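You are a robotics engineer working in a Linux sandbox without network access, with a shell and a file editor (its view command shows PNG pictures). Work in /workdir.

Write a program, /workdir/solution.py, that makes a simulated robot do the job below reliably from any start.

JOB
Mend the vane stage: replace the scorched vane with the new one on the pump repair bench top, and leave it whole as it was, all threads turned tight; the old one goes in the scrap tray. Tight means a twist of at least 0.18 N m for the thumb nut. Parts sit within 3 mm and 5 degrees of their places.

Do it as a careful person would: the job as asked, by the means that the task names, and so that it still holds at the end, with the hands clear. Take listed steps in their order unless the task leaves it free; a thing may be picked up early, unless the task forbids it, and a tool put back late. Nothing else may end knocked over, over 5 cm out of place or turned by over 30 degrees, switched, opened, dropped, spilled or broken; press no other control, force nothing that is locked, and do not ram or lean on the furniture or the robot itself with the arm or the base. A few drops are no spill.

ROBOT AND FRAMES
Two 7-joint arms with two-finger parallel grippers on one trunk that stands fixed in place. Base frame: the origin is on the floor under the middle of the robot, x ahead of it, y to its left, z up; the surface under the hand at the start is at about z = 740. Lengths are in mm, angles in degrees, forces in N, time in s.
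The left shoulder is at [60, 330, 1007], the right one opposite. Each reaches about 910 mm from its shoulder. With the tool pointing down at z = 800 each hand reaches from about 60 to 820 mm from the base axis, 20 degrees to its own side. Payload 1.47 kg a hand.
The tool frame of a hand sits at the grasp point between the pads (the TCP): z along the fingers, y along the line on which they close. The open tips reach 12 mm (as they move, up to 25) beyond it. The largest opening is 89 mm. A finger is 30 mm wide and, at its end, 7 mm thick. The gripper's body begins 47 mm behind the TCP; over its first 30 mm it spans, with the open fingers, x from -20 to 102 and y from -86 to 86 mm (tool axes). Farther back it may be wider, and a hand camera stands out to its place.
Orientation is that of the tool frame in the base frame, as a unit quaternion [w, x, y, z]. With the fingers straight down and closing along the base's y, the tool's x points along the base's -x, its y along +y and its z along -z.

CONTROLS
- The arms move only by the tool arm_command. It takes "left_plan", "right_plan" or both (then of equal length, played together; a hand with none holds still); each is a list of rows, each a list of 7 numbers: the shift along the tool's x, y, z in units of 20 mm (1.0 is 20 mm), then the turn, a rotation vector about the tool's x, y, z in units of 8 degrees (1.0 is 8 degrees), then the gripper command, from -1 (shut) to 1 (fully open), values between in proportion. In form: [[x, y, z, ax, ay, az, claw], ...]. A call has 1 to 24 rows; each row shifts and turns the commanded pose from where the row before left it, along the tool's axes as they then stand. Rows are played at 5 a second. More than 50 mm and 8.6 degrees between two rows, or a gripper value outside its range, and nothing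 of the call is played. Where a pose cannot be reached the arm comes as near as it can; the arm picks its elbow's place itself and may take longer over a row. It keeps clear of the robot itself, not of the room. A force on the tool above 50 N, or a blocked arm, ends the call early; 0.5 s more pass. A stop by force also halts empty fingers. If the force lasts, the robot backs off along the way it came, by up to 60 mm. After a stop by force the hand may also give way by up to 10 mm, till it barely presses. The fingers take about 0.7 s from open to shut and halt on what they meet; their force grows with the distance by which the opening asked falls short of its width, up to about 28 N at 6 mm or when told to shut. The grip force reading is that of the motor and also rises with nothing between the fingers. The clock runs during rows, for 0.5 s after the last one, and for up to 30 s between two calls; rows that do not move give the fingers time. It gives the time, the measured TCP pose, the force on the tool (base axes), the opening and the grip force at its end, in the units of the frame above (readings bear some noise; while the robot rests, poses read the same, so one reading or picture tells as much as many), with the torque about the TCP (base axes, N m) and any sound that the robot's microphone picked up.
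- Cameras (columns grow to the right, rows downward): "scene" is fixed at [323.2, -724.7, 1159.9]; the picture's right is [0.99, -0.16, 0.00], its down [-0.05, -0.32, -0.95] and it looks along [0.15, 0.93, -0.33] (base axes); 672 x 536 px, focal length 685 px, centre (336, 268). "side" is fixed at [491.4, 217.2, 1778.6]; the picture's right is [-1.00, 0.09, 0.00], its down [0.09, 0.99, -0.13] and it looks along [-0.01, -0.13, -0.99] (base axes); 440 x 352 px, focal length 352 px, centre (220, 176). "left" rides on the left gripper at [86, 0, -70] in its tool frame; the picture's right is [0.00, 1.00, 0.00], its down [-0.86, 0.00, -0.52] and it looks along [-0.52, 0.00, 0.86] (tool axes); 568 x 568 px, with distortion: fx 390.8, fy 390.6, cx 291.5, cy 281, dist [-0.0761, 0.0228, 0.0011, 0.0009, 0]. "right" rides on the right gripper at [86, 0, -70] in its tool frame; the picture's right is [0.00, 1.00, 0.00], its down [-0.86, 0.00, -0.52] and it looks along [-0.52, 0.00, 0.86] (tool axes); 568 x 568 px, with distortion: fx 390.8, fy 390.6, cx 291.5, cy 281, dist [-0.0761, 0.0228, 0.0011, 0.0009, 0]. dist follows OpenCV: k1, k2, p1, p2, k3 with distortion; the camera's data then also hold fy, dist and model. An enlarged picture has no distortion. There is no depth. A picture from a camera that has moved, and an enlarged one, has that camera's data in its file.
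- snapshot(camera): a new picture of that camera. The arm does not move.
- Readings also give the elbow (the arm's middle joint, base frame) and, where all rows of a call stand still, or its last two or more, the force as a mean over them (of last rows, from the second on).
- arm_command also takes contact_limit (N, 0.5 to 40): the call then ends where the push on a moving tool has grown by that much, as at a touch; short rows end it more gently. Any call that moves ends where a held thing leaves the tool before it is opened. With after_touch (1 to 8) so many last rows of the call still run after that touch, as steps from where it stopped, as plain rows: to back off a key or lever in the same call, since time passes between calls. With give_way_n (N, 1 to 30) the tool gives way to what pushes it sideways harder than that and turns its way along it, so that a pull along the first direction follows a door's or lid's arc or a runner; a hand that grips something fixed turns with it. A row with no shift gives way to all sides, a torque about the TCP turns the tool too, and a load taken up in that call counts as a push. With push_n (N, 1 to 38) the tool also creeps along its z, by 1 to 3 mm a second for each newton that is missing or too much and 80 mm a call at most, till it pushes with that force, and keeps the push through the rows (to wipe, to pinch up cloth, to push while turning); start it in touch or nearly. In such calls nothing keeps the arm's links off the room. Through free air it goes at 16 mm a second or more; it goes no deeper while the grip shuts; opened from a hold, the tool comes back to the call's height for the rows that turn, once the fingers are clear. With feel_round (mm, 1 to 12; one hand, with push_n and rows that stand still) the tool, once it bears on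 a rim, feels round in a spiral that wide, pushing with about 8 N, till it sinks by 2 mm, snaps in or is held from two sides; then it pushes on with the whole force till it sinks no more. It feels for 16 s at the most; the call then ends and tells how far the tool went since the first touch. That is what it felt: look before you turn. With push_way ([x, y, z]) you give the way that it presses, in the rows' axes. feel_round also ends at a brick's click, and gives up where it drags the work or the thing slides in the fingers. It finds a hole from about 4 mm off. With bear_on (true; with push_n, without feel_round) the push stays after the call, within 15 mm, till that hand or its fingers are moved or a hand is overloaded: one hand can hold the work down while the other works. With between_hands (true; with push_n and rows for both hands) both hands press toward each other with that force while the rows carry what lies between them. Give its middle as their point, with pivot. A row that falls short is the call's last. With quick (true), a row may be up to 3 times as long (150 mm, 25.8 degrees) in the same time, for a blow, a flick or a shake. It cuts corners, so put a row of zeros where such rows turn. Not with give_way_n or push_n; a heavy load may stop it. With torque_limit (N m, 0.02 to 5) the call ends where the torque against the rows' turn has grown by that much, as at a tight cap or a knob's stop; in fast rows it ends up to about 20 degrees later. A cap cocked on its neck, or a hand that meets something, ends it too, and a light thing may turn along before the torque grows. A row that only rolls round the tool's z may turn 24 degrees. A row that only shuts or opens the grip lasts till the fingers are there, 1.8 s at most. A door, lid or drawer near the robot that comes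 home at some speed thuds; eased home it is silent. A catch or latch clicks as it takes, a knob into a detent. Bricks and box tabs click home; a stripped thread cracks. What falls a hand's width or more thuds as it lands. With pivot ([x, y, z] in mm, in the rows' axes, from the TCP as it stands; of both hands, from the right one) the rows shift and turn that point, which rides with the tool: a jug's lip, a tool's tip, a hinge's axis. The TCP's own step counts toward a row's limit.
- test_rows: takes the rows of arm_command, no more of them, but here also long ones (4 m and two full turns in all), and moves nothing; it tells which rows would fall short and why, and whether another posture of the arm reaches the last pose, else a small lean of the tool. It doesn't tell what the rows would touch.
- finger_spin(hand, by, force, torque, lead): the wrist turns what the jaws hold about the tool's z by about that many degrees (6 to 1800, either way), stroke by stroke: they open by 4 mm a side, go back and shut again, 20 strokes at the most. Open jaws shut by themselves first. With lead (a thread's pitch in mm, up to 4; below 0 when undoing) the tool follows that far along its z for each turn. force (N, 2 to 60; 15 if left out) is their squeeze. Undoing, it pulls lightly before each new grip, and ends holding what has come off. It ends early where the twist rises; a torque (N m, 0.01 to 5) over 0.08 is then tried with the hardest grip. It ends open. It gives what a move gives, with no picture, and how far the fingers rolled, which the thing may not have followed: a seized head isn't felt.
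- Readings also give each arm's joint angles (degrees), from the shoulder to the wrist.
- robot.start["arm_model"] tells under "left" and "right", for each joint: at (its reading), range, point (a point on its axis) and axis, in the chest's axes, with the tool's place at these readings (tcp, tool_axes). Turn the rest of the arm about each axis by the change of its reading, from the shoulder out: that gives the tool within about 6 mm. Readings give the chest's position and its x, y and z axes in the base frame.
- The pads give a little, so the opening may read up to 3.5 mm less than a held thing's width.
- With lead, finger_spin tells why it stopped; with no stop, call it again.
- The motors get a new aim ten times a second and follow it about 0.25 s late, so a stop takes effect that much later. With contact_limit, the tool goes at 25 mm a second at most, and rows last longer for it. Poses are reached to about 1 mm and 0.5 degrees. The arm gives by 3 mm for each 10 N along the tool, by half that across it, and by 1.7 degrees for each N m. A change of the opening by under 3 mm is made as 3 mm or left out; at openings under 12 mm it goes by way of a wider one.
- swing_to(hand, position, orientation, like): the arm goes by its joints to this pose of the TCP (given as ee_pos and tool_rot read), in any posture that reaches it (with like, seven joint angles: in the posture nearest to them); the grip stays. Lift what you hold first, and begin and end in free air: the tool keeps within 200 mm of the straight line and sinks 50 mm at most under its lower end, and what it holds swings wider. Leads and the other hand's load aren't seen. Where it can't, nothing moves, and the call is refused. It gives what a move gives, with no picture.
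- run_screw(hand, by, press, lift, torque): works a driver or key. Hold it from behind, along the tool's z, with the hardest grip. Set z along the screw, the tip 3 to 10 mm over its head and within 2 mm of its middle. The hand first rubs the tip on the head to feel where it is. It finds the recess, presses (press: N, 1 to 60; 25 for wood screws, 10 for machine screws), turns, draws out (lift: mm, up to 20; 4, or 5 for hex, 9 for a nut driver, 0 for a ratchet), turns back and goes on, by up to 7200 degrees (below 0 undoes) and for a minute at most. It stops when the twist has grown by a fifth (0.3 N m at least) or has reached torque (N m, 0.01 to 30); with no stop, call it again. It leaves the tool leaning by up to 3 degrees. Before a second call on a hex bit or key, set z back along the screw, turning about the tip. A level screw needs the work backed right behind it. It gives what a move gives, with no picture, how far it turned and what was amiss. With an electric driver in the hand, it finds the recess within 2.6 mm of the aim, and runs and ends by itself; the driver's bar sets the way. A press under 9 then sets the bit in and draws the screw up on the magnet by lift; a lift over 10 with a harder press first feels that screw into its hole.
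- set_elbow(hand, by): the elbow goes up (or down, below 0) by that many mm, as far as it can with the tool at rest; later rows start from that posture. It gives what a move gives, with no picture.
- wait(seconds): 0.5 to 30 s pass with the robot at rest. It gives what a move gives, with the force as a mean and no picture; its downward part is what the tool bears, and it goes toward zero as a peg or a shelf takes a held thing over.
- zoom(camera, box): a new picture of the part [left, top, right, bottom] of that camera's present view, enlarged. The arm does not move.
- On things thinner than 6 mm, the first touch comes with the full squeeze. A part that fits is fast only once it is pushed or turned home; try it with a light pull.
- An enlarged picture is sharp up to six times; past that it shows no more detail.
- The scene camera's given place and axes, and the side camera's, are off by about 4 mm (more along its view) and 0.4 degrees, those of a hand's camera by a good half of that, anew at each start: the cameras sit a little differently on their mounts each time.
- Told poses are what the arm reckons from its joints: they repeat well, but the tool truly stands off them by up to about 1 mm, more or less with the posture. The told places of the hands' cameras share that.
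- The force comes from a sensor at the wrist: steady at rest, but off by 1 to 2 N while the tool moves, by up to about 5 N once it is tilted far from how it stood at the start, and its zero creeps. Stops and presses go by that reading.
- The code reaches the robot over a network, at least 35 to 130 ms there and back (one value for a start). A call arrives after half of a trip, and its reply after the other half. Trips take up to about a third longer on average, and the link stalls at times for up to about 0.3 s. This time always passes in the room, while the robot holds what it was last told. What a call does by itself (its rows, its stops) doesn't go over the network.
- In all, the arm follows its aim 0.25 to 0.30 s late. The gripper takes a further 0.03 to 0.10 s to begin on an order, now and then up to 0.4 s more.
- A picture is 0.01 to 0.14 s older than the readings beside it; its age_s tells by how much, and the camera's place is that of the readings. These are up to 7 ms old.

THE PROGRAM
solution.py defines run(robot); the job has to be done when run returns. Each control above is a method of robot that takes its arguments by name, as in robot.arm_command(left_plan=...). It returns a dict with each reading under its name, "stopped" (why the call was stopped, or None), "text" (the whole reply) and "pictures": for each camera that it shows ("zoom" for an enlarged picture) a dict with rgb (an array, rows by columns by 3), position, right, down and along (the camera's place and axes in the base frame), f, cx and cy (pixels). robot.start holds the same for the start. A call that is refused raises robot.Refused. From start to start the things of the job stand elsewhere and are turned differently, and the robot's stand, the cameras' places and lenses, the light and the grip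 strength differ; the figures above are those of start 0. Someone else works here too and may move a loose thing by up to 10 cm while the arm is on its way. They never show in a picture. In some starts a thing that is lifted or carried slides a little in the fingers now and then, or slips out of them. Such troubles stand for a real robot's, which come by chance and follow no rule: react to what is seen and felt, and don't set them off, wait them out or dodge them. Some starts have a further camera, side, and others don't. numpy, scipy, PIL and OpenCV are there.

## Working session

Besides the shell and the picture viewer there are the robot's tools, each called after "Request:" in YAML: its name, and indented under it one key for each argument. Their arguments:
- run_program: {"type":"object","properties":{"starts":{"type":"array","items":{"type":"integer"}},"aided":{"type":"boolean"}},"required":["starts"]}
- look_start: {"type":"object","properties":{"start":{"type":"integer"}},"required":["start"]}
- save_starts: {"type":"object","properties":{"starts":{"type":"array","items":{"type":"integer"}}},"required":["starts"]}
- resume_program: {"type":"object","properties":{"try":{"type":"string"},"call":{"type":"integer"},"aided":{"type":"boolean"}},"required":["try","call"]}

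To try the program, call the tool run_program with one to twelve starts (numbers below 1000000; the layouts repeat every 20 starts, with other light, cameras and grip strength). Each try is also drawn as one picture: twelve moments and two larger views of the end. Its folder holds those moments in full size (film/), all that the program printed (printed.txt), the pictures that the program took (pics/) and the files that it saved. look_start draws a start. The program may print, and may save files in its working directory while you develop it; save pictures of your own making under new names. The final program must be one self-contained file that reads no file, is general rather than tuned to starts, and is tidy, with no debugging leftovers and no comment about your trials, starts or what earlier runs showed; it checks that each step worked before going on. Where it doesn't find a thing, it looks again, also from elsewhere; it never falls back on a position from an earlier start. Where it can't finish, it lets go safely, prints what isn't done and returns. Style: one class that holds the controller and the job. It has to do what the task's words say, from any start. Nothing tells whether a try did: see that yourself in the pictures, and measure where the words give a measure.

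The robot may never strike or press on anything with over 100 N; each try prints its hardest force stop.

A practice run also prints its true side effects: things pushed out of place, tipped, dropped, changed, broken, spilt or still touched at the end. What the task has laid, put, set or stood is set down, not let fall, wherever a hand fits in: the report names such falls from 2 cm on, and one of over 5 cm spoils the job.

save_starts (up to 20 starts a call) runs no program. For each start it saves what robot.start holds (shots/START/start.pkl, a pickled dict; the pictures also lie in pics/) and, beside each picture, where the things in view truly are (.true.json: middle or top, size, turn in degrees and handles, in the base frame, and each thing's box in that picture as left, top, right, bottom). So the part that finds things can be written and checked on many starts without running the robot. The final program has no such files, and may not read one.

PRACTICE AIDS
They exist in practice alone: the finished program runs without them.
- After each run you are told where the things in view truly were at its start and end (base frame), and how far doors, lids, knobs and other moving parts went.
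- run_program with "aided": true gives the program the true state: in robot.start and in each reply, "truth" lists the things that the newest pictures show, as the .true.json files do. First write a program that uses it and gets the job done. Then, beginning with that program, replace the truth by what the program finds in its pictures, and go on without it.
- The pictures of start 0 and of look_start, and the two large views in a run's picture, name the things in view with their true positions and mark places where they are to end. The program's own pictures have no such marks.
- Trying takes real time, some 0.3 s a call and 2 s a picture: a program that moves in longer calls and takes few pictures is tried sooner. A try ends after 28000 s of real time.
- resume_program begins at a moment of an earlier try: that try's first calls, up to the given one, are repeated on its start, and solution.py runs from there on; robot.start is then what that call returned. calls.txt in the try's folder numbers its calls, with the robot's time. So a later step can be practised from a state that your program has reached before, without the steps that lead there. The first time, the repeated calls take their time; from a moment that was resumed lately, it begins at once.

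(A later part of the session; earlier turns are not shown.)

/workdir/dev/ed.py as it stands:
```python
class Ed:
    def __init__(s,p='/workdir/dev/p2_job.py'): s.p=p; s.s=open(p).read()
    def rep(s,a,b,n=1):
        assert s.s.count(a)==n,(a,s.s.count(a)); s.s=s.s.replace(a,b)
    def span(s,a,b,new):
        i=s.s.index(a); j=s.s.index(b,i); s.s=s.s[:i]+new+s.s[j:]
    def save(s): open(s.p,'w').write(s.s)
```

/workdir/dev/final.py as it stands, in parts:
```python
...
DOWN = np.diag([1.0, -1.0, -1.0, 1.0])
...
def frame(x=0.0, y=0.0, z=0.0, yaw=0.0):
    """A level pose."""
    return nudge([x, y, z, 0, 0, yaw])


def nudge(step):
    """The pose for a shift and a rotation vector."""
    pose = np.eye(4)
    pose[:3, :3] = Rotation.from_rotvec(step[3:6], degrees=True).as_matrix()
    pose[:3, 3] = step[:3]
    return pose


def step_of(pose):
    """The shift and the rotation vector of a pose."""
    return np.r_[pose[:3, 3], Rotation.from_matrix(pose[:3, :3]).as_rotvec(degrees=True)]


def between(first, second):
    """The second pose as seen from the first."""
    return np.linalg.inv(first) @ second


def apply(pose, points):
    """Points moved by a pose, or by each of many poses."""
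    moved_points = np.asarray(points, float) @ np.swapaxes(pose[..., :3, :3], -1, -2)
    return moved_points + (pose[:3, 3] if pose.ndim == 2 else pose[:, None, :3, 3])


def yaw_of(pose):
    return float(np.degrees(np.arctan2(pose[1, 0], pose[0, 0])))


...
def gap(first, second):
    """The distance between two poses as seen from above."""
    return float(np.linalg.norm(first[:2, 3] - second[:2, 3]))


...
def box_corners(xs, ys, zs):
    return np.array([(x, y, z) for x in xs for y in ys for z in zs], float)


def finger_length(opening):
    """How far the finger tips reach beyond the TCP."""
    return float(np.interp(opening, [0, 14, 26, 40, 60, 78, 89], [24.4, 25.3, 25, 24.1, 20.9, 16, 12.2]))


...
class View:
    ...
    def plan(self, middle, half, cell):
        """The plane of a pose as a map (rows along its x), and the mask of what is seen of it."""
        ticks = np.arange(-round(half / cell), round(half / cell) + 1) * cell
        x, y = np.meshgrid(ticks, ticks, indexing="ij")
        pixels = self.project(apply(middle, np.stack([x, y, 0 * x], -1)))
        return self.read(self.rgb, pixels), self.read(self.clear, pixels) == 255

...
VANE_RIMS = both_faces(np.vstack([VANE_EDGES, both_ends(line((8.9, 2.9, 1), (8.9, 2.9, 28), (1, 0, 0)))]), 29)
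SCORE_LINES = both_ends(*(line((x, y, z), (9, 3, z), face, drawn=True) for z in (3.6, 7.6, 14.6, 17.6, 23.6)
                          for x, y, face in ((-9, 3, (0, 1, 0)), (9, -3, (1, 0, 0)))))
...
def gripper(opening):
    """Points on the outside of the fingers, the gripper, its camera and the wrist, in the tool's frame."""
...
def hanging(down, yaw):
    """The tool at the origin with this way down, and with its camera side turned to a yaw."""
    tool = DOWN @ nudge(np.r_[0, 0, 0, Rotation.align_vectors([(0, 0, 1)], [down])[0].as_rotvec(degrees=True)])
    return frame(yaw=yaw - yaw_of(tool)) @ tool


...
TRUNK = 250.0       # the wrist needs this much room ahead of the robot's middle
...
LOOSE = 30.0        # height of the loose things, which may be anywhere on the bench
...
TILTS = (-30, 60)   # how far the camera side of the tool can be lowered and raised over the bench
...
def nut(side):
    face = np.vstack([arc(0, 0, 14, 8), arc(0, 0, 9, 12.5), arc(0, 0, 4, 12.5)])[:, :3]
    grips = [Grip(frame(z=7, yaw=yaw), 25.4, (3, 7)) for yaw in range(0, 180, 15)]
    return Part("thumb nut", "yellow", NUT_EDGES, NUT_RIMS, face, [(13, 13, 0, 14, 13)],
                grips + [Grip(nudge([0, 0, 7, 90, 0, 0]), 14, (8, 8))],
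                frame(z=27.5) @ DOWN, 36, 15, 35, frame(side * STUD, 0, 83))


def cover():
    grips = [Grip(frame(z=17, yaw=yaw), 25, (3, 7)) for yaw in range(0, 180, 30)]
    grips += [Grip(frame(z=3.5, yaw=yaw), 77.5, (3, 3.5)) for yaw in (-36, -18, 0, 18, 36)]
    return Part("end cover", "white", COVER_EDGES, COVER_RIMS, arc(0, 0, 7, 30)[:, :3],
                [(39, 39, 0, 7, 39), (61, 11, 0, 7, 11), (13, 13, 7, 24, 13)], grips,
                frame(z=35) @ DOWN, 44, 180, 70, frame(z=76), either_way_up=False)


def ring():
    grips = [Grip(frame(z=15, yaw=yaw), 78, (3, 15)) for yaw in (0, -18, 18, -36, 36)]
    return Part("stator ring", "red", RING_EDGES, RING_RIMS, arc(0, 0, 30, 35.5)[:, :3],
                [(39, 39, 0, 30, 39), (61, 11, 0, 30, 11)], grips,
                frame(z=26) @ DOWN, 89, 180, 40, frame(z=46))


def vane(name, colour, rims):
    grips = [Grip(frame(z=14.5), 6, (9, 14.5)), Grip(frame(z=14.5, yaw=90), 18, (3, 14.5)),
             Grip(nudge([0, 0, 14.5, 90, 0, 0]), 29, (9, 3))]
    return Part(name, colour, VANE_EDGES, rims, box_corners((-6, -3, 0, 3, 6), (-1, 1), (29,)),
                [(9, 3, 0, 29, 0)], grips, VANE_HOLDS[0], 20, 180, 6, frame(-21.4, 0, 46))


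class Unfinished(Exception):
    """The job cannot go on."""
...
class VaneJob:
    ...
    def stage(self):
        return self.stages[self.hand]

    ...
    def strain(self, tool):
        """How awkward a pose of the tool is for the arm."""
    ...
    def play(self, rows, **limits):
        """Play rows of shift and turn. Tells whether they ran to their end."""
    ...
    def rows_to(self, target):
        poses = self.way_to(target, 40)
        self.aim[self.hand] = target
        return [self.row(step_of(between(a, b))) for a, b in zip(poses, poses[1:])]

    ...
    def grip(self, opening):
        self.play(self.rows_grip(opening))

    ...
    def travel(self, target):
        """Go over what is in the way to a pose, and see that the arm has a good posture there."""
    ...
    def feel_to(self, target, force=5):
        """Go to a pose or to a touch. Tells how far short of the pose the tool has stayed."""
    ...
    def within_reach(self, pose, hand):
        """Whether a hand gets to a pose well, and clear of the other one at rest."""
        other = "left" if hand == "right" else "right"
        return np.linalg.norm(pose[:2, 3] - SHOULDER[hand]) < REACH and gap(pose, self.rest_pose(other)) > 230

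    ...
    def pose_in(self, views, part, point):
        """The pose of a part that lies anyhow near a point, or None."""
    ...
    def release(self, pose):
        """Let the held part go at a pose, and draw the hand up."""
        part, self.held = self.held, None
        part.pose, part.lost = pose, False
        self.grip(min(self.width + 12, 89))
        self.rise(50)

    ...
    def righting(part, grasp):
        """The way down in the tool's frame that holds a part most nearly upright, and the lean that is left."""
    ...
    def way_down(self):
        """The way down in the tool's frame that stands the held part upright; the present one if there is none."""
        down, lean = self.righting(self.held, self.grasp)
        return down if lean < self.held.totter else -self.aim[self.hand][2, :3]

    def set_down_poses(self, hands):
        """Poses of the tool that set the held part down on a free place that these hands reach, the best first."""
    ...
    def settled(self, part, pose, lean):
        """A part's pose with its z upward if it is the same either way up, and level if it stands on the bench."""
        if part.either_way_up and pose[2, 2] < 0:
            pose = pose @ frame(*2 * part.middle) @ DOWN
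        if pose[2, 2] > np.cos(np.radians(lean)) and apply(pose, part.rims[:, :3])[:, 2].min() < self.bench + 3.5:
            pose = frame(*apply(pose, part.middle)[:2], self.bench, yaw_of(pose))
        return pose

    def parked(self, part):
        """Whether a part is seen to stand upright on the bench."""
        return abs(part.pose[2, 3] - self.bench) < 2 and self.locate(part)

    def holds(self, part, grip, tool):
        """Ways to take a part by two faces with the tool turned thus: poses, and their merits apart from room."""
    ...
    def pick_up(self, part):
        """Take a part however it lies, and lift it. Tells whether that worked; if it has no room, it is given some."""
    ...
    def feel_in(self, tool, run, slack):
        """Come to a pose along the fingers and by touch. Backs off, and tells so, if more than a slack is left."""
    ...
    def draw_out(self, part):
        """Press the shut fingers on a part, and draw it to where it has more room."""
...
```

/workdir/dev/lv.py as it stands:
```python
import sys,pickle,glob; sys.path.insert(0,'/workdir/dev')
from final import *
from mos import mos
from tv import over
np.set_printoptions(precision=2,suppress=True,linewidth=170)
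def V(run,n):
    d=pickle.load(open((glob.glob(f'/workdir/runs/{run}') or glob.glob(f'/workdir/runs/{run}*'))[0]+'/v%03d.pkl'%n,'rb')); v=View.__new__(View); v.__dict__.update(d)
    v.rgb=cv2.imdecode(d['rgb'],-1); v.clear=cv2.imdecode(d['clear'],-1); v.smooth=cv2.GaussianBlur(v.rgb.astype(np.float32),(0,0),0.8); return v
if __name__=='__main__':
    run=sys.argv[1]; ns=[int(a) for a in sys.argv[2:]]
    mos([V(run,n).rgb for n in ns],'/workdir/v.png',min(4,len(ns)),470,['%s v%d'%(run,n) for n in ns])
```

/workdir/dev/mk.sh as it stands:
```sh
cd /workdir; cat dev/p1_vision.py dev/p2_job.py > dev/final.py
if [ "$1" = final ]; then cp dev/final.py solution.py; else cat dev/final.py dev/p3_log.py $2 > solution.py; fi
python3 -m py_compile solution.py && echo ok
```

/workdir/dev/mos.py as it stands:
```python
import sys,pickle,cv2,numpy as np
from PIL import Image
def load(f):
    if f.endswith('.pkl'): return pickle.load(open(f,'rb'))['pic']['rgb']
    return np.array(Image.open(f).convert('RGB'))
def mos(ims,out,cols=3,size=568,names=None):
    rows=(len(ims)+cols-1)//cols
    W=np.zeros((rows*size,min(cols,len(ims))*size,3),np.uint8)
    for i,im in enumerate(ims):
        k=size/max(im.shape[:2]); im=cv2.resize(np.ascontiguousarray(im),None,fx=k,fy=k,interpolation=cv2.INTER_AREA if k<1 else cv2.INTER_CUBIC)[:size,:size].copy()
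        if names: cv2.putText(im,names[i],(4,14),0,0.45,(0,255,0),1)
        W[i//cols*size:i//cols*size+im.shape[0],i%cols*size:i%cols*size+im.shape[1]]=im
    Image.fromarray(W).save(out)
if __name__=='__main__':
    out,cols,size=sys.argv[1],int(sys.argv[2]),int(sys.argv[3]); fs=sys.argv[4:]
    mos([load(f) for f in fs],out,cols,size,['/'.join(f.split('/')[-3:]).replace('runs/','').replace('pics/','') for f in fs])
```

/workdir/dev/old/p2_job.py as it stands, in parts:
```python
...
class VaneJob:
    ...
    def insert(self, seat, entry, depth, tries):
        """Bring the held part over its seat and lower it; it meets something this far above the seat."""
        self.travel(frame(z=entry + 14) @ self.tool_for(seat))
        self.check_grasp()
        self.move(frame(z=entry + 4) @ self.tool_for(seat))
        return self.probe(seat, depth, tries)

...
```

View /workdir/v.png

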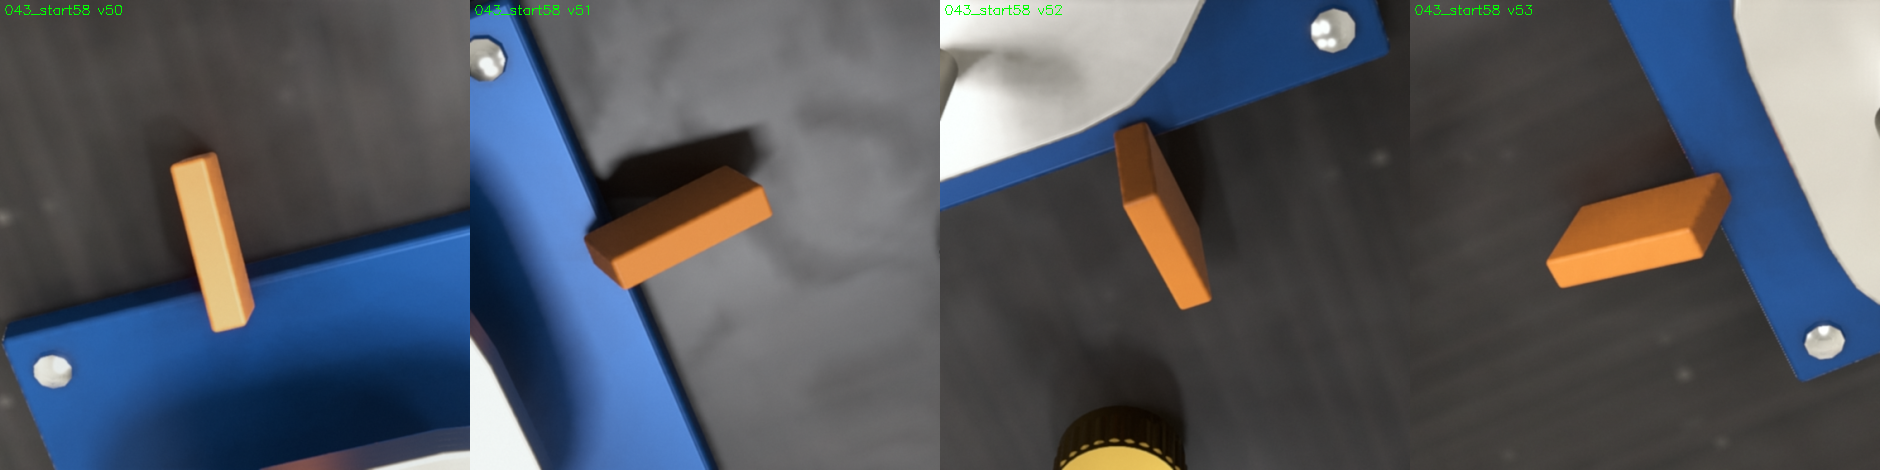

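```bash
cd /workdir && cat > /tmp/ed1.py <<'EOF'
import sys; sys.path.insert(0,'/workdir/dev')
from ed import Ed
e=Ed()
e.span('def gripper(opening):','def sloped(','''def gripper(opening):
    """Points on the outside of the fingers, the gripper, its camera and the wrist, in the tool's frame."""
    half, tip = opening / 2, finger_length(opening)
    layers = [(tip - back, (0, 7 if back < 12 else 10), 5) for back in range(0, 31, 6)]
    layers += [(tip - 38, (0, 14), 4), (tip - 46, (0, 11, 22), 4), (max(tip - 58, -40), (0, 14, 28, 42), 4)]
    fingers = [box_corners(np.linspace(-15, 15, count), side * (half + np.array(out)), (z,))
               for z, out, count in layers for side in (-1, 1)]
    return np.vstack([*fingers, box_corners((-20, 0, 20), np.linspace(-half - 42, half + 42, 9), (-47,)),
                      box_corners(np.linspace(35, 102, 6), (-22, -7, 7, 22), (-47,)),
                      box_corners((-40, 0, 40), (-55, 0, 55), (-90, -120, -150))])


''')
e.rep('''    lost: bool = False          # it has fallen from there
''','''    lost: bool = False          # it has fallen from there
    places: tuple = ()          # where it has been set down so far
''')
e.span('    def set_down_poses(self, hands):','    def settled(','''    def set_down_poses(self, hands):
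        """Poses of the tool that set the held part down on a free place that these hands reach, the best first.

        A part that has to be set down again is given a new place.
        """
        part, now = self.held, self.aim[self.hand]
        down = self.way_down()
        load, hand = self.load(), gripper(max(part.opening, min(self.width + 12, 89)))
        middle = apply(self.grasp, part.middle)
        spots = [frame(*spot) for spot in box_corners(range(-180, 31, 15), range(-210, 211, 15), (0,))
                 + self.stage[:3, 3] if all(self.within_reach(frame(*spot), name) for name in hands)]
        drawbacks = [0.25 * max(TRUNK + 90 - spot[0, 3], 0) + 8 * sum(gap(spot, place) < 40 for place in part.places)
                     for spot in spots]
        options = []
        for turn in range(-180, 180, 30):
            tool = hanging(down, yaw_of(now) + turn)
            tool[:3, 3] = -apply(tool, middle) * (1, 1, 0) + (0, 0, (load @ down).max())
            tools = np.array(spots) @ tool
            room = np.minimum(self.room(apply(tools, load[::2]), part).min(axis=1),
                              self.room(apply(tools, hand), part).min(axis=1) + 15)
            options += [(0.1 * gap(tool, now) + 0.05 * abs(turn) + self.strain(tool) - 0.4 * min(free, 42) + drawback,
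                         tool) for tool, free, drawback in zip(tools, room, drawbacks) if free > 22]
        return [tool for _, tool in sorted(options, key=lambda option: option[0])]

    def park(self, for_hand=None, plan=None):
        """Set the held part down on the bench, upright if the grasp allows, and where a plan for it costs least."""
        part, tools = self.held, self.set_down_poses({self.hand, for_hand or self.hand})
        if plan:
            tools = sorted(apart(tools, 30, 25), key=lambda tool: plan(part, tool @ self.grasp)[0])
        for tool in apart(tools, 60, 4):
            if self.travel(frame(z=LOOSE + 7) @ tool) and 0.5 < self.feel_to(frame(z=-4) @ tool, force=4) < 22:
                part.places += (self.tool() @ self.grasp,)
                return self.release(self.settled(part, part.places[-1], part.totter))
        raise Unfinished(f"no place was found for the {part.name}")

''')
e.rep('''def sloped(pitch''','''def apart(poses, distance, count):
    """The first few poses that lie some distance from one another."""
    chosen = []
    for pose in poses:
        if len(chosen) < count and all(gap(pose, other) > distance for other in chosen):
            chosen.append(pose)
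    return chosen


def sloped(pitch''')
e.rep('''                        merits -= sum(6 * (abs(step_of(between(tools[0], failed))[3:]).max() < 12)
                                      for failed in self.failed_holds)
''','''                        merits -= 15 * self.failures(tools[0])
''')
e.rep('''    def best_hold(self, part):''','''    def failures(self, tool):
        """How often a tool that is turned much like this has failed on the part in hand."""
        return sum(abs(step_of(between(tool, failed))[3:]).max() < 12 for failed in self.failed_holds)

    def best_hold(self, part):''')
e.rep('''        hold = self.best_hold(part) if len(self.failed_holds) < 2 else None
        if hold is None:
            self.failed_holds.clear()
            self.draw_out(part)
''','''        hold = self.best_hold(part) if len(self.failed_holds) % 3 < 2 else None
        if hold is None:
            self.draw_out(part)
''')
e.rep('''        strains = np.array([self.strain(tool) for tool in tools])
''','''        costs = np.array([self.strain(tool) + 15 * self.failures(tool) for tool in tools])
''')
e.rep('''            merits = 3 * clear.clip(None, 3) - strains
''','''            merits = 3 * clear.clip(None, 4) - 30 * (clear < 0) - costs
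''')
e.rep('''        _, way, tool = max(options, key=lambda option: option[0])
        self.grip(0)
''','''        _, way, tool = max(options, key=lambda option: option[0])
        self.failed_holds.append(tool)
        self.grip(0)
''')
e.span('    def turn_over(self, part):','        self.grip(24)\n        if not self.feel_in(tool, 30, 5)','''    def awkward(self, part, opening, tools):
        """The cost of a run of tool poses at a part: their strain and their want of room. From 100 on it won't do."""
        room = self.room(apply(np.array(tools), gripper(opening)), part).min()
        return 2 * np.mean([self.strain(tool) for tool in tools]) - 0.3 * min(room, 30) + 120 * (room < 6)

    def roll_plan(self, part, pose):
        """The best way to roll over a cover that lies on its knob: its cost, its sense, and the hold on the rim."""
        options = []
        for turn in (60, 75, 90, 105, 120, 240, 255, 270, 285, 300):
            for side in (-1, 1):
                tool = (frame(*apply(pose, part.middle)[:2], self.bench, yaw_of(pose) + turn) @ frame(-21.8, 0, 17.1)
                        @ DOWN @ nudge([0, 0, 0, 0, 55, 0]) @ frame(z=-finger_length(24), yaw=90 * side))
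                run = (tool @ frame(z=-30), tool, frame(z=40) @ tool @ frame(yaw=180), tool @ frame(z=-50, yaw=180))
                options.append((self.awkward(part, 24, run), side, tool))
        return min(options, key=lambda option: option[0])

    def turn_over(self, part):
        """Take the cover by its rim as it lies on its knob, roll it over and lay it down. Tells whether it did."""
        cost, side, tool = self.roll_plan(part, part.pose)
        if cost > 100 or abs(apply(part.pose, part.middle)[2] - self.bench - 20.5) > 3:
            return False
''')
e.rep('''        with suppress(Lost):
            if not (ready or part.pose[2, 2] < -0.98 and self.turn_over(part)) and self.pick_up(part):
                self.park(hand)
''','''        upset = part.pose[2, 2] < -0.98
        with suppress(Lost):
            if not (ready or upset and self.turn_over(part)) and self.pick_up(part):
                self.park(hand, self.roll_plan if upset else None)
''')
e.span('    def flip(self, part):','        self.grip(part.opening)\n        if not self.feel_in(tool(60, 7, way)','''    def flip_hold(self, pose, yaw, pitch, height):
        """The pose of a pitched tool that holds a nut by its axis, with its middle at a height over a place."""
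        return frame(*pose[:2, 3], self.bench + height, yaw) @ DOWN @ nudge([0, 0, 0, 0, pitch, 0]) @ frame(10, 0, -22)

    def flip_plan(self, part, pose):
        """The best way to turn over a nut that stands at a pose: its cost and the tool's yaw."""
        def run(yaw):
            low, high = self.flip_hold(pose, yaw, 60, 7), self.flip_hold(pose, yaw, -22, 13)
            return low @ frame(z=-30), low, self.flip_hold(pose, yaw, 20, 13), high
        return min((self.awkward(part, part.opening, run(yaw)), yaw) for yaw in range(0, 360, 15))

    def flip(self, part):
        """Turn a nut on the bench over: tip it on to its rim, take it anew, and tip it on."""
        def tool(pitch, height):
            return self.flip_hold(part.pose, yaw, pitch, height)

        def tip(first, last, height):
            self.play([row for pitch in np.linspace(first, last, 12) for row in self.rows_to(tool(pitch, height))])

        _, yaw = self.flip_plan(part, part.pose)
''')
for a in ('60, 7','-22, 10','60, 13','-15, 5'): e.rep('tool(%s, way)'%a,'tool(%s)'%a)
e.rep('''            self.park()
            if self.parked(part):
                self.flip(part)''','''            self.park(plan=self.flip_plan)
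            if self.parked(part):
                self.flip(part)''')
e.save()
EOF
python3 /tmp/ed1.py && sh dev/mk.sh && cat dev/t7.py | head -45 && grep -n "twist\|^0\.\|^-0\." runs/043_start50/log.txt | head; grep -A1 "> tighten" runs/043_start5[07]/log.txt | cut -c1-260
```

```text
ok
import sys; sys.path.insert(0,'/workdir/dev')
from lv import *
import final
import glob,re,time
cases=[]
for r in sorted(glob.glob('/workdir/runs/0*')):
    try: L=open(r+'/log.txt').read()
    except Exception: continue
    if r.split('/')[-1][:3] < sys.argv[1]: continue
    seen=[]
    for a,name,pt in re.findall(r'pose_in \(v(\d+),v\d+,v\d+,v\d+\) ([a-z ]+) \[(.*?)\] = ',L):
        pt=np.array(pt.split(),float)
        if (len(sys.argv)<3 or sys.argv[2] in name) and sum(n==name and np.linalg.norm(pt-q)<12 for n,q in seen)<1: cases.append((r.split('/')[-1],int(a),name,pt))
        seen.append((name,pt))
class J(VaneJob):
    def __init__(s,v):
        s.hand='left'; s.stages={'left':v.stage}; s.tray=v.tray; s.holder=v.holder; s.astray=None
        s.nuts,s.cover,s.ring=[nut(-1),nut(1)],cover(),ring(); s.old=vane('scorched vane','dark',np.vstack([VANE_RIMS,SCORE_LINES])); s.new=vane('new vane','orange',VANE_RIMS)
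        s.parts=(*s.nuts,s.cover,s.ring,s.old,s.new)
        for p,q in zip(s.parts,v.poses): p.pose=q
S=[0]; _f=final.fit
def f2(*a,**k):
    r=_f(*a,**k); S[0]=max(S[0],r[2]); return r
final.fit=f2
def job(c):
    r,a,name,pt=c
    try: vs=[V(r,n) for n in range(a,a+4)]; j=J(vs[0])
    except Exception as e: return None
    part=[p for p in j.parts if p.name==name]; part=([p for p in part if p.pose is None] or part)[0]; j.astray=part
    tr=[t for v in vs for t in (v.truth or []) if t['name']==name.replace('new ','')]
    S[0]=0; p=j.pose_in(vs,part,pt)
    c=pt if p is None else apply(p,(0,0,{'end cover':12}.get(name,part.middle[2])))
    d=min([np.linalg.norm(c-t['centre']) for t in tr] or [999])
    return (name,p is not None,round(d,1),round(S[0],2),r,a)
from multiprocessing import Pool
R=[o for o in Pool(2).map(job,cases) if o]
for name in sorted({o[0] for o in R}):
    print(name,'right:',sorted(o[3] for o in R if o[0]==name and o[1] and o[2]<3))
    print('   none far:',sorted(o[3] for o in R if o[0]==name and not o[1] and o[2]>25))
    for o in R:
        if o[0]==name and (o[1] and o[2]>=3 or not o[1] and o[2]<=25): print('   ',o)
164:-0.03 0.10 0.09 0.17 0.13 0.23 0.22 0.33 0.34  738.0  tighten = True 
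180:-0.02 0.14 0.19 0.20 0.23 0.33 0.35  838.7  tighten = True 
runs/043_start50/log.txt: 728.3  > tighten right thumb nut
runs/043_start50/log.txt--0.03 0.10 0.09 0.17 0.13 0.23 0.22 0.33 0.34  738.0  tighten = True 
--
runs/043_start50/log.txt: 831.0  > tighten right thumb nut
runs/043_start50/log.txt--0.02 0.14 0.19 0.20 0.23 0.33 0.35  838.7  tighten = True 
--
runs/043_start57/log.txt: 807.9  > tighten right thumb nut
runs/043_start57/log.txt--0.01 0.20 0.29 0.35  812.8  tighten = True 
--
runs/043_start57/log.txt: 903.2  > tighten right thumb nut
runs/043_start57/log.txt-0.01 0.20 0.28 0.20 0.39 0.41  910.1  tighten = True 
```

```bash
cd /workdir && cat > dev/t9.py <<'EOF'
import sys,time; sys.path.insert(0,'/workdir/dev')
from lv import *
class J(VaneJob):
    def __init__(s,v):
        s.hand='right'; s.stages={'right':v.stage}; s.tray=v.tray; s.holder=v.holder; s.astray=None; s.failed_holds=[]; s.aim={'right':v.tool}
        s.nuts,s.cover,s.ring=[nut(-1),nut(1)],cover(),ring(); s.old=vane('scorched vane','dark',np.vstack([VANE_RIMS,SCORE_LINES])); s.new=vane('new vane','orange',VANE_RIMS)
        s.parts=(*s.nuts,s.cover,s.ring,s.old,s.new)
        for p,q in zip(s.parts,v.poses): p.pose=q
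def show(t): return '%s yaw %.0f z %s'%(t[:3,3],yaw_of(t),t[:3,2])
if __name__=='__main__':
    vs=[V('043_start58',n) for n in range(50,54)]; j=J(vs[0]); j.astray=j.new
    j.new.pose=j.pose_in(vs,j.new,np.array([460.4,-148.14,754.4])); print(len(gripper(16)))
    for i in range(3):
        t=time.time(); h=j.best_hold(j.new); print(time.time()-t, h and (h[0].width,show(h[1]),j.righting(j.new,between(h[1],j.new.pose))[1])); j.failed_holds.append(h[1])
    j.held=p=j.nuts[0]; j.grasp=np.linalg.inv(p.hold); j.width=25.4
    t=time.time(); tools=j.set_down_poses({'right'}); print(time.time()-t); t=time.time()
    for tl in apart(tools,30,25): print(tl[:2,3]-j.stage[:2,3], '%.1f %d'%j.flip_plan(p,tl@j.grasp), '%.1f'%j.roll_plan(p,tl@j.grasp)[0])
    print(time.time()-t)
EOF
python3 dev/t9.py
```

```text
270
1.5687339305877686 (6, '[ 462.05 -138.58  783.71] yaw -91 z [-0.   -0.71 -0.71]', 0.0)
1.5586388111114502 (6, '[ 462.05 -138.58  783.71] yaw -91 z [-0.   -0.71 -0.71]', 0.0)
1.5914926528930664 (6, '[ 461.88 -168.62  775.24] yaw 90 z [ 0.01 -0.   -1.  ]', 9.729815074569974)
3.1520488262176514
[   0. -165.] 123.4 300 151.1
[ -15. -195.] 44.2 60 147.8
[  30. -150.] 124.0 270 156.8
[ -15. -135.] 126.0 315 150.0
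[ -45. -210.] -0.3 300 139.6
[-90. 210.] 9.9 300 114.7
[  0. 120.] 125.2 315 177.9
[-165.  -90.] 5.1 120 136.0
[-120.  195.] 0.7 135 99.5
[-75. 180.] 32.0 345 51.2
[-180.  -60.] 7.5 120 132.8
[-150.  165.] 5.3 135 76.1
[-150.  120.] 34.0 195 52.1
[-150.  210.] 3.9 135 78.0
[-180.  105.] 58.1 270 38.3
[-150. -210.] 14.3 270 9.5
[-180.  135.] 9.8 135 32.2
[-180. -120.] 12.4 120 140.7
[-180.  180.] 9.6 165 21.0
[-180. -165.] 15.2 120 144.1
3.1926429271698
```

```bash
cd /workdir && cat > /tmp/ed2.py <<'EOF'
import sys; sys.path.insert(0,'/workdir/dev')
from ed import Ed
e=Ed()
e.span('    def best_hold(self, part):','    def pick_up(','''    def best_hold(self, part):
        """The best way to take a part that lies anyhow: the faces and the pose of the tool; None if there is none."""
        options = []
        for grip in part.grips:
            faces, hand = part.pose @ grip.pose, gripper(grip.opening)
            for across in (faces[:3, 1], -faces[:3, 1]) if abs(faces[2, 1]) < 0.65 else ():
                ahead = np.cross(across, (0, 0, -1)) / np.hypot(*across[:2])
                plumb = frame(*faces[:3, 3])
                plumb[:3, :3] = np.column_stack([ahead, across, np.cross(ahead, across)])
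                for pitch in range(TILTS[0], TILTS[1] + 1, 15):
                    tools, merits = self.holds(part, grip, plumb @ nudge([0, 0, 0, 0, pitch, 0]))
                    if len(tools):
                        room = self.room(apply(tools, hand))
                        merits -= ((3 - room).clip(0, 6) ** 2).sum(axis=1) / 12 + 15 * self.failures(tools[0])
                        options += [(merits[i], grip, tools[i]) for i in np.flatnonzero(room.min(axis=1) > 0)]
        for _, grip, tool in sorted(options, key=lambda option: -option[0])[:600]:
            way_in = np.array([tool @ frame(z=-back) for back in range(4, 45, 4)])
            if self.room(apply(way_in, gripper(grip.opening))).min() > -1:
                return grip, tool
        return None

''')
e.save()
EOF
python3 /tmp/ed2.py && sh dev/mk.sh && python3 dev/t9.py | head -4; (cat dev/e8.py; echo "_SEED=2") > /tmp/x.py; sh dev/mk.sh dev /tmp/x.py
```

```text
ok
270
1.691615104675293 (6, '[ 461.88 -168.62  775.24] yaw 90 z [ 0.01 -0.   -1.  ]', 9.729815074569974)
1.6757888793945312 (6, '[ 461.87 -171.42  772.73] yaw 90 z [ 0.01  0.26 -0.97]', 24.729815074569924)
1.6866862773895264 (6, '[ 462.05 -138.62  784.24] yaw -90 z [ 0.01 -0.   -1.  ]', 39.729815074569956)
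ok
```

Request:
run_program:
  starts: [36,58,41,43,44,45,47,49,51,55,56,37]
  aided: true

```text
start 36: the program ran to its end; ended at 886 s after 572 calls; force stops 0; side effects: none; picture: runs/046_start36/film.png
truly, at the start (base frame, mm): vane middle [656.0, -250.0, 758.0], turned -90.0 degrees; stator ring middle [596.0, 0.0, 801.0], turned -90.0 degrees; end cover middle [596.0, 0.0, 828.0], turned -90.0 degrees; thumb nut middle [596.0, 50.0, 830.0], turned -90.0 degrees; thumb nut middle [596.0, -50.0, 830.0], turned -90.0 degrees; scrap top [628.0, 274.0, 744.0], turned -103.0 degrees
truly, at the end (base frame, mm): vane middle [596.0, -21.0, 800.0], turned -90.0 degrees; stator ring middle [596.0, 0.0, 801.0], turned -90.0 degrees; end cover middle [596.0, 0.0, 828.0], turned 90.0 degrees; thumb nut middle [596.0, 50.0, 830.0], turned 94.0 degrees; thumb nut middle [596.0, -50.0, 830.0], turned 83.0 degrees; scorched vane middle [632.0, 270.0, 758.0], turned -89.0 degrees; scrap top [628.0, 274.0, 744.0], turned -103.0 degrees
 159.7   ! DROPPED thumb nut d110 at rel [ -31.03 -149.91   37.59]
 318.0   ! DROPPED end cover d100 at rel [-100.05    0.41   83.18]
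 537.8   ! DROPPED stator ring d201 at rel [  0.07   0.47 108.33]
end t 885.8 real 540 short 0 unwind 3 lost 3 seek 3

start 58: the program ran to its end; ended at 1019 s after 630 calls; force stops 0; side effects: none; picture: runs/046_start58/film.png
truly, at the start (base frame, mm): vane middle [506.0, -300.0, 758.0], turned -90.0 degrees; stator ring middle [446.0, -50.0, 801.0], turned -90.0 degrees; end cover middle [446.0, -50.0, 828.0], turned -90.0 degrees; thumb nut middle [446.0, 0.0, 830.0], turned -90.0 degrees; thumb nut middle [446.0, -100.0, 830.0], turned -90.0 degrees; scrap top [474.0, 169.0, 744.0], turned -99.0 degrees; scrap tray middle [474.0, 169.0, 752.0], turned -99.0 degrees; vane stage leaflet middle [692.0, -139.0, 873.0], turned -103.0 degrees
truly, at the end (base frame, mm): vane middle [446.0, -71.0, 800.0], turned -90.0 degrees; vane middle [446.0, -29.0, 800.0], turned -90.0 degrees; stator ring middle [447.0, -50.0, 801.0], turned -90.0 degrees; end cover middle [446.0, -50.0, 828.0], turned -90.0 degrees; thumb nut middle [446.0, 0.0, 830.0], turned 81.0 degrees; thumb nut middle [446.0, -100.0, 830.0], turned 89.0 degrees; scorched vane middle [471.0, 167.0, 758.0], turned -90.0 degrees; scrap top [474.0, 169.0, 744.0], turned -99.0 degrees; scrap tray middle [474.0, 169.0, 752.0], turned -99.0 degrees; ring binder middle [736.0, 490.0, 899.0], turned -90.0 degrees
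 244.0   ! DROPPED thumb nut d35 at rel [-34.85  84.19 102.11]
 359.9   ! DROPPED end cover d194 at rel [-104.53 -165.01   37.9 ]
 549.6   ! DROPPED new vane d232 at rel [  5.54 -50.   101.39]
end t 1019.4 real 768 short 0 unwind 3 lost 3 seek 4

start 41: the program ran to its end; ended at 1112 s after 710 calls; force stops 0; side effects: none; picture: runs/046_start41/film.png
truly, at the start (base frame, mm): vane middle [606.0, -200.0, 758.0], turned -90.0 degrees; stator ring middle [546.0, 50.0, 801.0], turned -90.0 degrees; end cover middle [546.0, 50.0, 828.0], turned -90.0 degrees; thumb nut middle [546.0, 100.0, 830.0], turned -90.0 degrees; thumb nut middle [546.0, 0.0, 830.0], turned -90.0 degrees; scrap top [476.0, 346.0, 744.0], turned -68.0 degrees; scrap tray middle [476.0, 346.0, 752.0], turned -68.0 degrees
truly, at the end (base frame, mm): vane middle [547.0, 29.0, 800.0], turned 90.0 degrees; stator ring middle [547.0, 50.0, 801.0], turned -90.0 degrees; end cover middle [546.0, 50.0, 828.0], turned -90.0 degrees; thumb nut middle [546.0, 100.0, 830.0], turned 115.0 degrees; thumb nut middle [546.0, 0.0, 830.0], turned 60.0 degrees; scorched vane middle [477.0, 346.0, 753.0], turned 7.0 degrees; scrap top [476.0, 346.0, 744.0], turned -68.0 degrees; scrap tray middle [476.0, 346.0, 752.0], turned -68.0 degrees
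 331.6   ! DROPPED stator ring d64 at rel [-51.55 -70.76 102.27]
 497.9   ! DROPPED scorched vane d185 at rel [-46.25 180.61  40.  ]
 611.8   ! DROPPED new vane d155 at rel [  22.95 -119.68   51.54]
end t 1112.0 real 721 short 0 unwind 1 lost 6 seek 6

start 43: the program ran to its end; ended at 962 s after 581 calls; force stops 0; side effects: none; picture: runs/046_start43/film.png
truly, at the start (base frame, mm): vane middle [556.0, -250.0, 758.0], turned -90.0 degrees; stator ring middle [496.0, 0.0, 801.0], turned -90.0 degrees; end cover middle [496.0, 0.0, 828.0], turned -90.0 degrees; thumb nut middle [496.0, 50.0, 830.0], turned -90.0 degrees; thumb nut middle [496.0, -50.0, 830.0], turned -90.0 degrees; scrap top [486.0, 325.0, 744.0], turned -70.0 degrees; scrap tray middle [486.0, 325.0, 752.0], turned -70.0 degrees
truly, at the end (base frame, mm): vane middle [496.0, 21.0, 800.0], turned -90.0 degrees; stator ring middle [496.0, 1.0, 801.0], turned -90.0 degrees; end cover middle [497.0, 1.0, 828.0], turned -90.0 degrees; thumb nut middle [496.0, 50.0, 830.0], turned 95.0 degrees; thumb nut middle [496.0, -50.0, 830.0], turned 79.0 degrees; scorched vane middle [484.0, 325.0, 758.0], turned -89.0 degrees; scrap top [486.0, 325.0, 744.0], turned -70.0 degrees; scrap tray middle [486.0, 325.0, 752.0], turned -70.0 degrees
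 277.8   ! DROPPED end cover d92 at rel [-100.31   -0.35   82.81]
 463.8   ! DROPPED stator ring d43 at rel [-34.86 -38.41 102.63]
 526.5    ! DROPPED stator ring d51 at rel [-123.71  -76.74   39.91]
end t 962.1 real 690 short 0 unwind 3 lost 3 seek 4

start 44: the program ran to its end; ended at 974 s after 609 calls; force stops 0; side effects: none; picture: runs/046_start44/film.png
truly, at the start (base frame, mm): vane middle [606.0, -350.0, 758.0], turned -90.0 degrees; stator ring middle [546.0, -100.0, 801.0], turned -90.0 degrees; end cover middle [546.0, -100.0, 828.0], turned -90.0 degrees; thumb nut middle [546.0, -50.0, 830.0], turned -90.0 degrees; thumb nut middle [546.0, -150.0, 830.0], turned -90.0 degrees; scrap top [573.0, 181.0, 744.0], turned -108.0 degrees; scrap tray middle [573.0, 181.0, 752.0], turned -108.0 degrees
truly, at the end (base frame, mm): vane middle [546.0, -120.0, 800.0], turned -90.0 degrees; stator ring middle [546.0, -100.0, 801.0], turned 90.0 degrees; end cover middle [547.0, -100.0, 828.0], turned -90.0 degrees; thumb nut middle [546.0, -50.0, 830.0], turned 93.0 degrees; thumb nut middle [546.0, -150.0, 830.0], turned 81.0 degrees; scorched vane middle [571.0, 181.0, 753.0], turned -7.0 degrees; scrap top [573.0, 181.0, 744.0], turned -108.0 degrees; scrap tray middle [573.0, 181.0, 752.0], turned -108.0 degrees
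 177.1   ! DROPPED thumb nut d116 at rel [-120.12  -44.65   38.01]
 514.6   ! DROPPED scorched vane d149 at rel [ 11.89 144.32  39.9 ]
 654.3   ! DROPPED stator ring d155 at rel [ -6.72 -42.5  101.63]
end t 973.8 real 657 short 0 unwind 1 lost 4 seek 4

start 45: the program ran to its end; ended at 987 s after 640 calls; force stops 0; side effects: none; picture: runs/046_start45/film.png
truly, at the start (base frame, mm): vane middle [556.0, -350.0, 758.0], turned -90.0 degrees; stator ring middle [496.0, -100.0, 801.0], turned -90.0 degrees; end cover middle [496.0, -100.0, 828.0], turned -90.0 degrees; thumb nut middle [496.0, -50.0, 830.0], turned -90.0 degrees; thumb nut middle [496.0, -150.0, 830.0], turned -90.0 degrees; scrap top [539.0, 199.0, 744.0], turned -61.0 degrees; scrap tray middle [539.0, 199.0, 752.0], turned -61.0 degrees; vane stage leaflet middle [774.0, -119.0, 873.0], turned -85.0 degrees
truly, at the end (base frame, mm): vane middle [496.0, -121.0, 800.0], turned -90.0 degrees; stator ring middle [497.0, -100.0, 801.0], turned -90.0 degrees; end cover middle [496.0, -99.0, 828.0], turned -90.0 degrees; thumb nut middle [496.0, -50.0, 830.0], turned 95.0 degrees; thumb nut middle [496.0, -150.0, 830.0], turned 80.0 degrees; scorched vane middle [536.0, 199.0, 747.0], turned -105.0 degrees; scrap top [539.0, 199.0, 744.0], turned -61.0 degrees; scrap tray middle [539.0, 199.0, 752.0], turned -61.0 degrees
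 343.5   ! DROPPED scorched vane d87 at rel [ 11.58  64.85 101.71]
 473.9   ! DROPPED scorched vane d138 at rel [-135.6    47.39   45.83]
 546.2   ! DROPPED scorched vane d212 at rel [-100.58  262.21   40.15]
end t 987.0 real 668 short 5 unwind 1 lost 3 seek 3

start 47: the program ran to its end; ended at 1019 s after 634 calls; force stops 0; side effects: none; picture: runs/046_start47/film.png
truly, at the start (base frame, mm): vane middle [656.0, -200.0, 758.0], turned -90.0 degrees; stator ring middle [596.0, 50.0, 801.0], turned -90.0 degrees; end cover middle [596.0, 50.0, 828.0], turned -90.0 degrees; thumb nut middle [596.0, 100.0, 830.0], turned -90.0 degrees; thumb nut middle [596.0, 0.0, 830.0], turned -90.0 degrees; scrap top [556.0, 280.0, 744.0], turned -63.0 degrees; scrap tray middle [556.0, 280.0, 752.0], turned -63.0 degrees
truly, at the end (base frame, mm): vane middle [596.0, 29.0, 800.0], turned -90.0 degrees; stator ring middle [596.0, 50.0, 801.0], turned -90.0 degrees; end cover middle [597.0, 50.0, 828.0], turned -90.0 degrees; thumb nut middle [596.0, 100.0, 830.0], turned 99.0 degrees; thumb nut middle [596.0, 0.0, 830.0], turned 93.0 degrees; scorched vane middle [549.0, 283.0, 758.0], turned -90.0 degrees; scrap top [556.0, 280.0, 744.0], turned -63.0 degrees; scrap tray middle [556.0, 280.0, 752.0], turned -63.0 degrees
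 298.2   ! DROPPED end cover d64 at rel [-73.79  -0.51  83.68]
 428.8   ! DROPPED stator ring d63 at rel [-51.33 -64.21 102.51]
 487.2    ! DROPPED stator ring d118 at rel [-148.69 -120.29   37.48]
end t 1018.5 real 737 short 0 unwind 1 lost 3 seek 4

start 49: the program ran to its end; ended at 1025 s after 606 calls; force stops 0; side effects: none; picture: runs/046_start49/film.png
truly, at the start (base frame, mm): vane middle [606.0, -350.0, 758.0], turned -90.0 degrees; stator ring middle [546.0, -100.0, 801.0], turned -90.0 degrees; end cover middle [546.0, -100.0, 828.0], turned -90.0 degrees; thumb nut middle [546.0, -50.0, 830.0], turned -90.0 degrees; thumb nut middle [546.0, -150.0, 830.0], turned -90.0 degrees; scrap top [568.0, 200.0, 744.0], turned -100.0 degrees; scrap tray middle [568.0, 200.0, 752.0], turned -100.0 degrees; vane stage leaflet middle [756.0, -170.0, 873.0], turned -91.0 degrees
truly, at the end (base frame, mm): 
 320.8   ! DROPPED stator ring d129 at rel [-74.34 119.13  58.98]
 438.5   ! DROPPED scorched vane d164 at rel [  9.47 153.35  40.1 ]
 552.4   ! DROPPED new vane d37 at rel [  48.01 -217.78   39.01]
end t 1024.7 real 669 short 0 unwind 3 lost 3 seek 4

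start 51: the program ran to its end; ended at 720 s after 434 calls; force stops 0; side effects: none; picture: runs/046_start51/film.png
truly, at the start (base frame, mm): vane middle [556.0, -300.0, 758.0], turned -90.0 degrees; stator ring middle [496.0, -50.0, 801.0], turned -90.0 degrees; end cover middle [496.0, -50.0, 828.0], turned -90.0 degrees; thumb nut middle [496.0, 0.0, 830.0], turned -90.0 degrees; thumb nut middle [496.0, -100.0, 830.0], turned -90.0 degrees; scrap top [543.0, 270.0, 744.0], turned -113.0 degrees; scrap tray middle [543.0, 270.0, 752.0], turned -113.0 degrees
truly, at the end (base frame, mm): vane middle [496.0, -29.0, 800.0], turned -90.0 degrees; stator ring middle [497.0, -50.0, 801.0], turned -90.0 degrees; end cover middle [496.0, -49.0, 828.0], turned -90.0 degrees; thumb nut middle [496.0, 0.0, 830.0], turned 92.0 degrees; thumb nut middle [496.0, -100.0, 830.0], turned 82.0 degrees; scorched vane middle [537.0, 268.0, 758.0], turned -90.0 degrees; scrap top [543.0, 270.0, 744.0], turned -113.0 degrees; scrap tray middle [543.0, 270.0, 752.0], turned -113.0 degrees
 310.6   ! DROPPED stator ring d155 at rel [-89.11 141.51  36.64]
end t 720.4 real 458 short 0 unwind 2 lost 1 seek 1

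start 55: the program ran to its end; ended at 880 s after 570 calls; force stops 0; side effects: none; picture: runs/046_start55/film.png
truly, at the start (base frame, mm): vane middle [556.0, -200.0, 758.0], turned -90.0 degrees; stator ring middle [496.0, 50.0, 801.0], turned -90.0 degrees; end cover middle [496.0, 50.0, 828.0], turned -90.0 degrees; thumb nut middle [496.0, 100.0, 830.0], turned -90.0 degrees; thumb nut middle [496.0, 0.0, 830.0], turned -90.0 degrees; scrap top [438.0, 266.0, 744.0], turned -122.0 degrees; scrap tray middle [438.0, 266.0, 752.0], turned -122.0 degrees; vane stage leaflet middle [772.0, -3.0, 873.0], turned -105.0 degrees
truly, at the end (base frame, mm): stator ring middle [496.0, 50.0, 801.0], turned -90.0 degrees; end cover middle [496.0, 51.0, 828.0], turned -90.0 degrees; thumb nut middle [496.0, 100.0, 830.0], turned 91.0 degrees; thumb nut middle [496.0, 0.0, 830.0], turned 65.0 degrees; scorched vane middle [442.0, 265.0, 747.0], turned 165.0 degrees; scrap top [440.0, 265.0, 744.0], turned -122.0 degrees; scrap tray middle [440.0, 265.0, 752.0], turned -122.0 degrees
 149.6   ! DROPPED thumb nut d89 at rel [ -13.14 -137.94   56.3 ]
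 279.8   ! DROPPED thumb nut d99 at rel [-95.77  45.57  54.1 ]
 414.2   ! DROPPED scorched vane d57 at rel [-12.52  31.22 101.68]
end t 879.6 real 578 short 0 unwind 1 lost 3 seek 4

start 56: the program ran to its end; ended at 1059 s after 679 calls; force stops 0; side effects: none; picture: runs/046_start56/film.png
truly, at the start (base frame, mm): vane middle [656.0, -250.0, 758.0], turned -90.0 degrees; stator ring middle [596.0, 0.0, 801.0], turned -90.0 degrees; end cover middle [596.0, 0.0, 828.0], turned -90.0 degrees; thumb nut middle [596.0, 50.0, 830.0], turned -90.0 degrees; thumb nut middle [596.0, -50.0, 830.0], turned -90.0 degrees; scrap top [628.0, 274.0, 744.0], turned -103.0 degrees; scrap tray middle [628.0, 274.0, 752.0], turned -103.0 degrees
truly, at the end (base frame, mm): vane middle [596.0, -21.0, 800.0], turned -90.0 degrees; stator ring middle [597.0, 0.0, 801.0], turned -90.0 degrees; end cover middle [596.0, 0.0, 828.0], turned -90.0 degrees; thumb nut middle [596.0, 50.0, 830.0], turned 93.0 degrees; thumb nut middle [596.0, -50.0, 830.0], turned 78.0 degrees; scorched vane middle [623.0, 274.0, 747.0], turned -135.0 degrees; scrap top [628.0, 274.0, 744.0], turned -103.0 degrees
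 303.9   ! DROPPED stator ring d170 at rel [-114.55 -128.76   36.88]
 378.0   ! DROPPED scorched vane d81 at rel [  8.45  67.74 101.3 ]
 608.9   ! DROPPED stator ring d146 at rel [ -0.32  -0.67 102.16]
end t 1058.5 real 715 short 11 unwind 1 lost 4 seek 5

start 37: the program ran to its end; ended at 1164 s after 746 calls; force stops 0; side effects: none; picture: runs/046_start37/film.png
truly, at the start (base frame, mm): vane middle [506.0, -150.0, 758.0], turned -90.0 degrees; stator ring middle [446.0, 100.0, 801.0], turned -90.0 degrees; end cover middle [446.0, 100.0, 828.0], turned -90.0 degrees; thumb nut middle [446.0, 150.0, 830.0], turned -90.0 degrees; thumb nut middle [446.0, 50.0, 830.0], turned -90.0 degrees; scrap top [609.0, 316.0, 744.0], turned -88.0 degrees; vane stage leaflet middle [718.0, -5.0, 873.0], turned -95.0 degrees; scrap tray middle [609.0, 316.0, 752.0], turned -88.0 degrees
truly, at the end (base frame, mm): vane middle [447.0, 79.0, 800.0], turned -89.0 degrees; stator ring middle [446.0, 100.0, 801.0], turned -90.0 degrees; end cover middle [446.0, 100.0, 828.0], turned -90.0 degrees; thumb nut middle [446.0, 150.0, 830.0], turned 98.0 degrees; thumb nut middle [446.0, 50.0, 830.0], turned 99.0 degrees; scorched vane middle [608.0, 315.0, 758.0], turned 122.0 degrees; scrap top [609.0, 316.0, 744.0], turned -88.0 degrees; ring binder middle [736.0, 640.0, 899.0], turned -90.0 degrees
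 400.1   ! DROPPED new vane d112 at rel [  32.98 -161.35   38.53]
 544.6    ! DROPPED new vane d57 at rel [  -7.79 -207.29   46.54]
 745.4    ! DROPPED new vane d52 at rel [ -18.94 -246.52   40.02]
end t 1164.3 real 737 short 1 unwind 4 lost 5 seek 6
```

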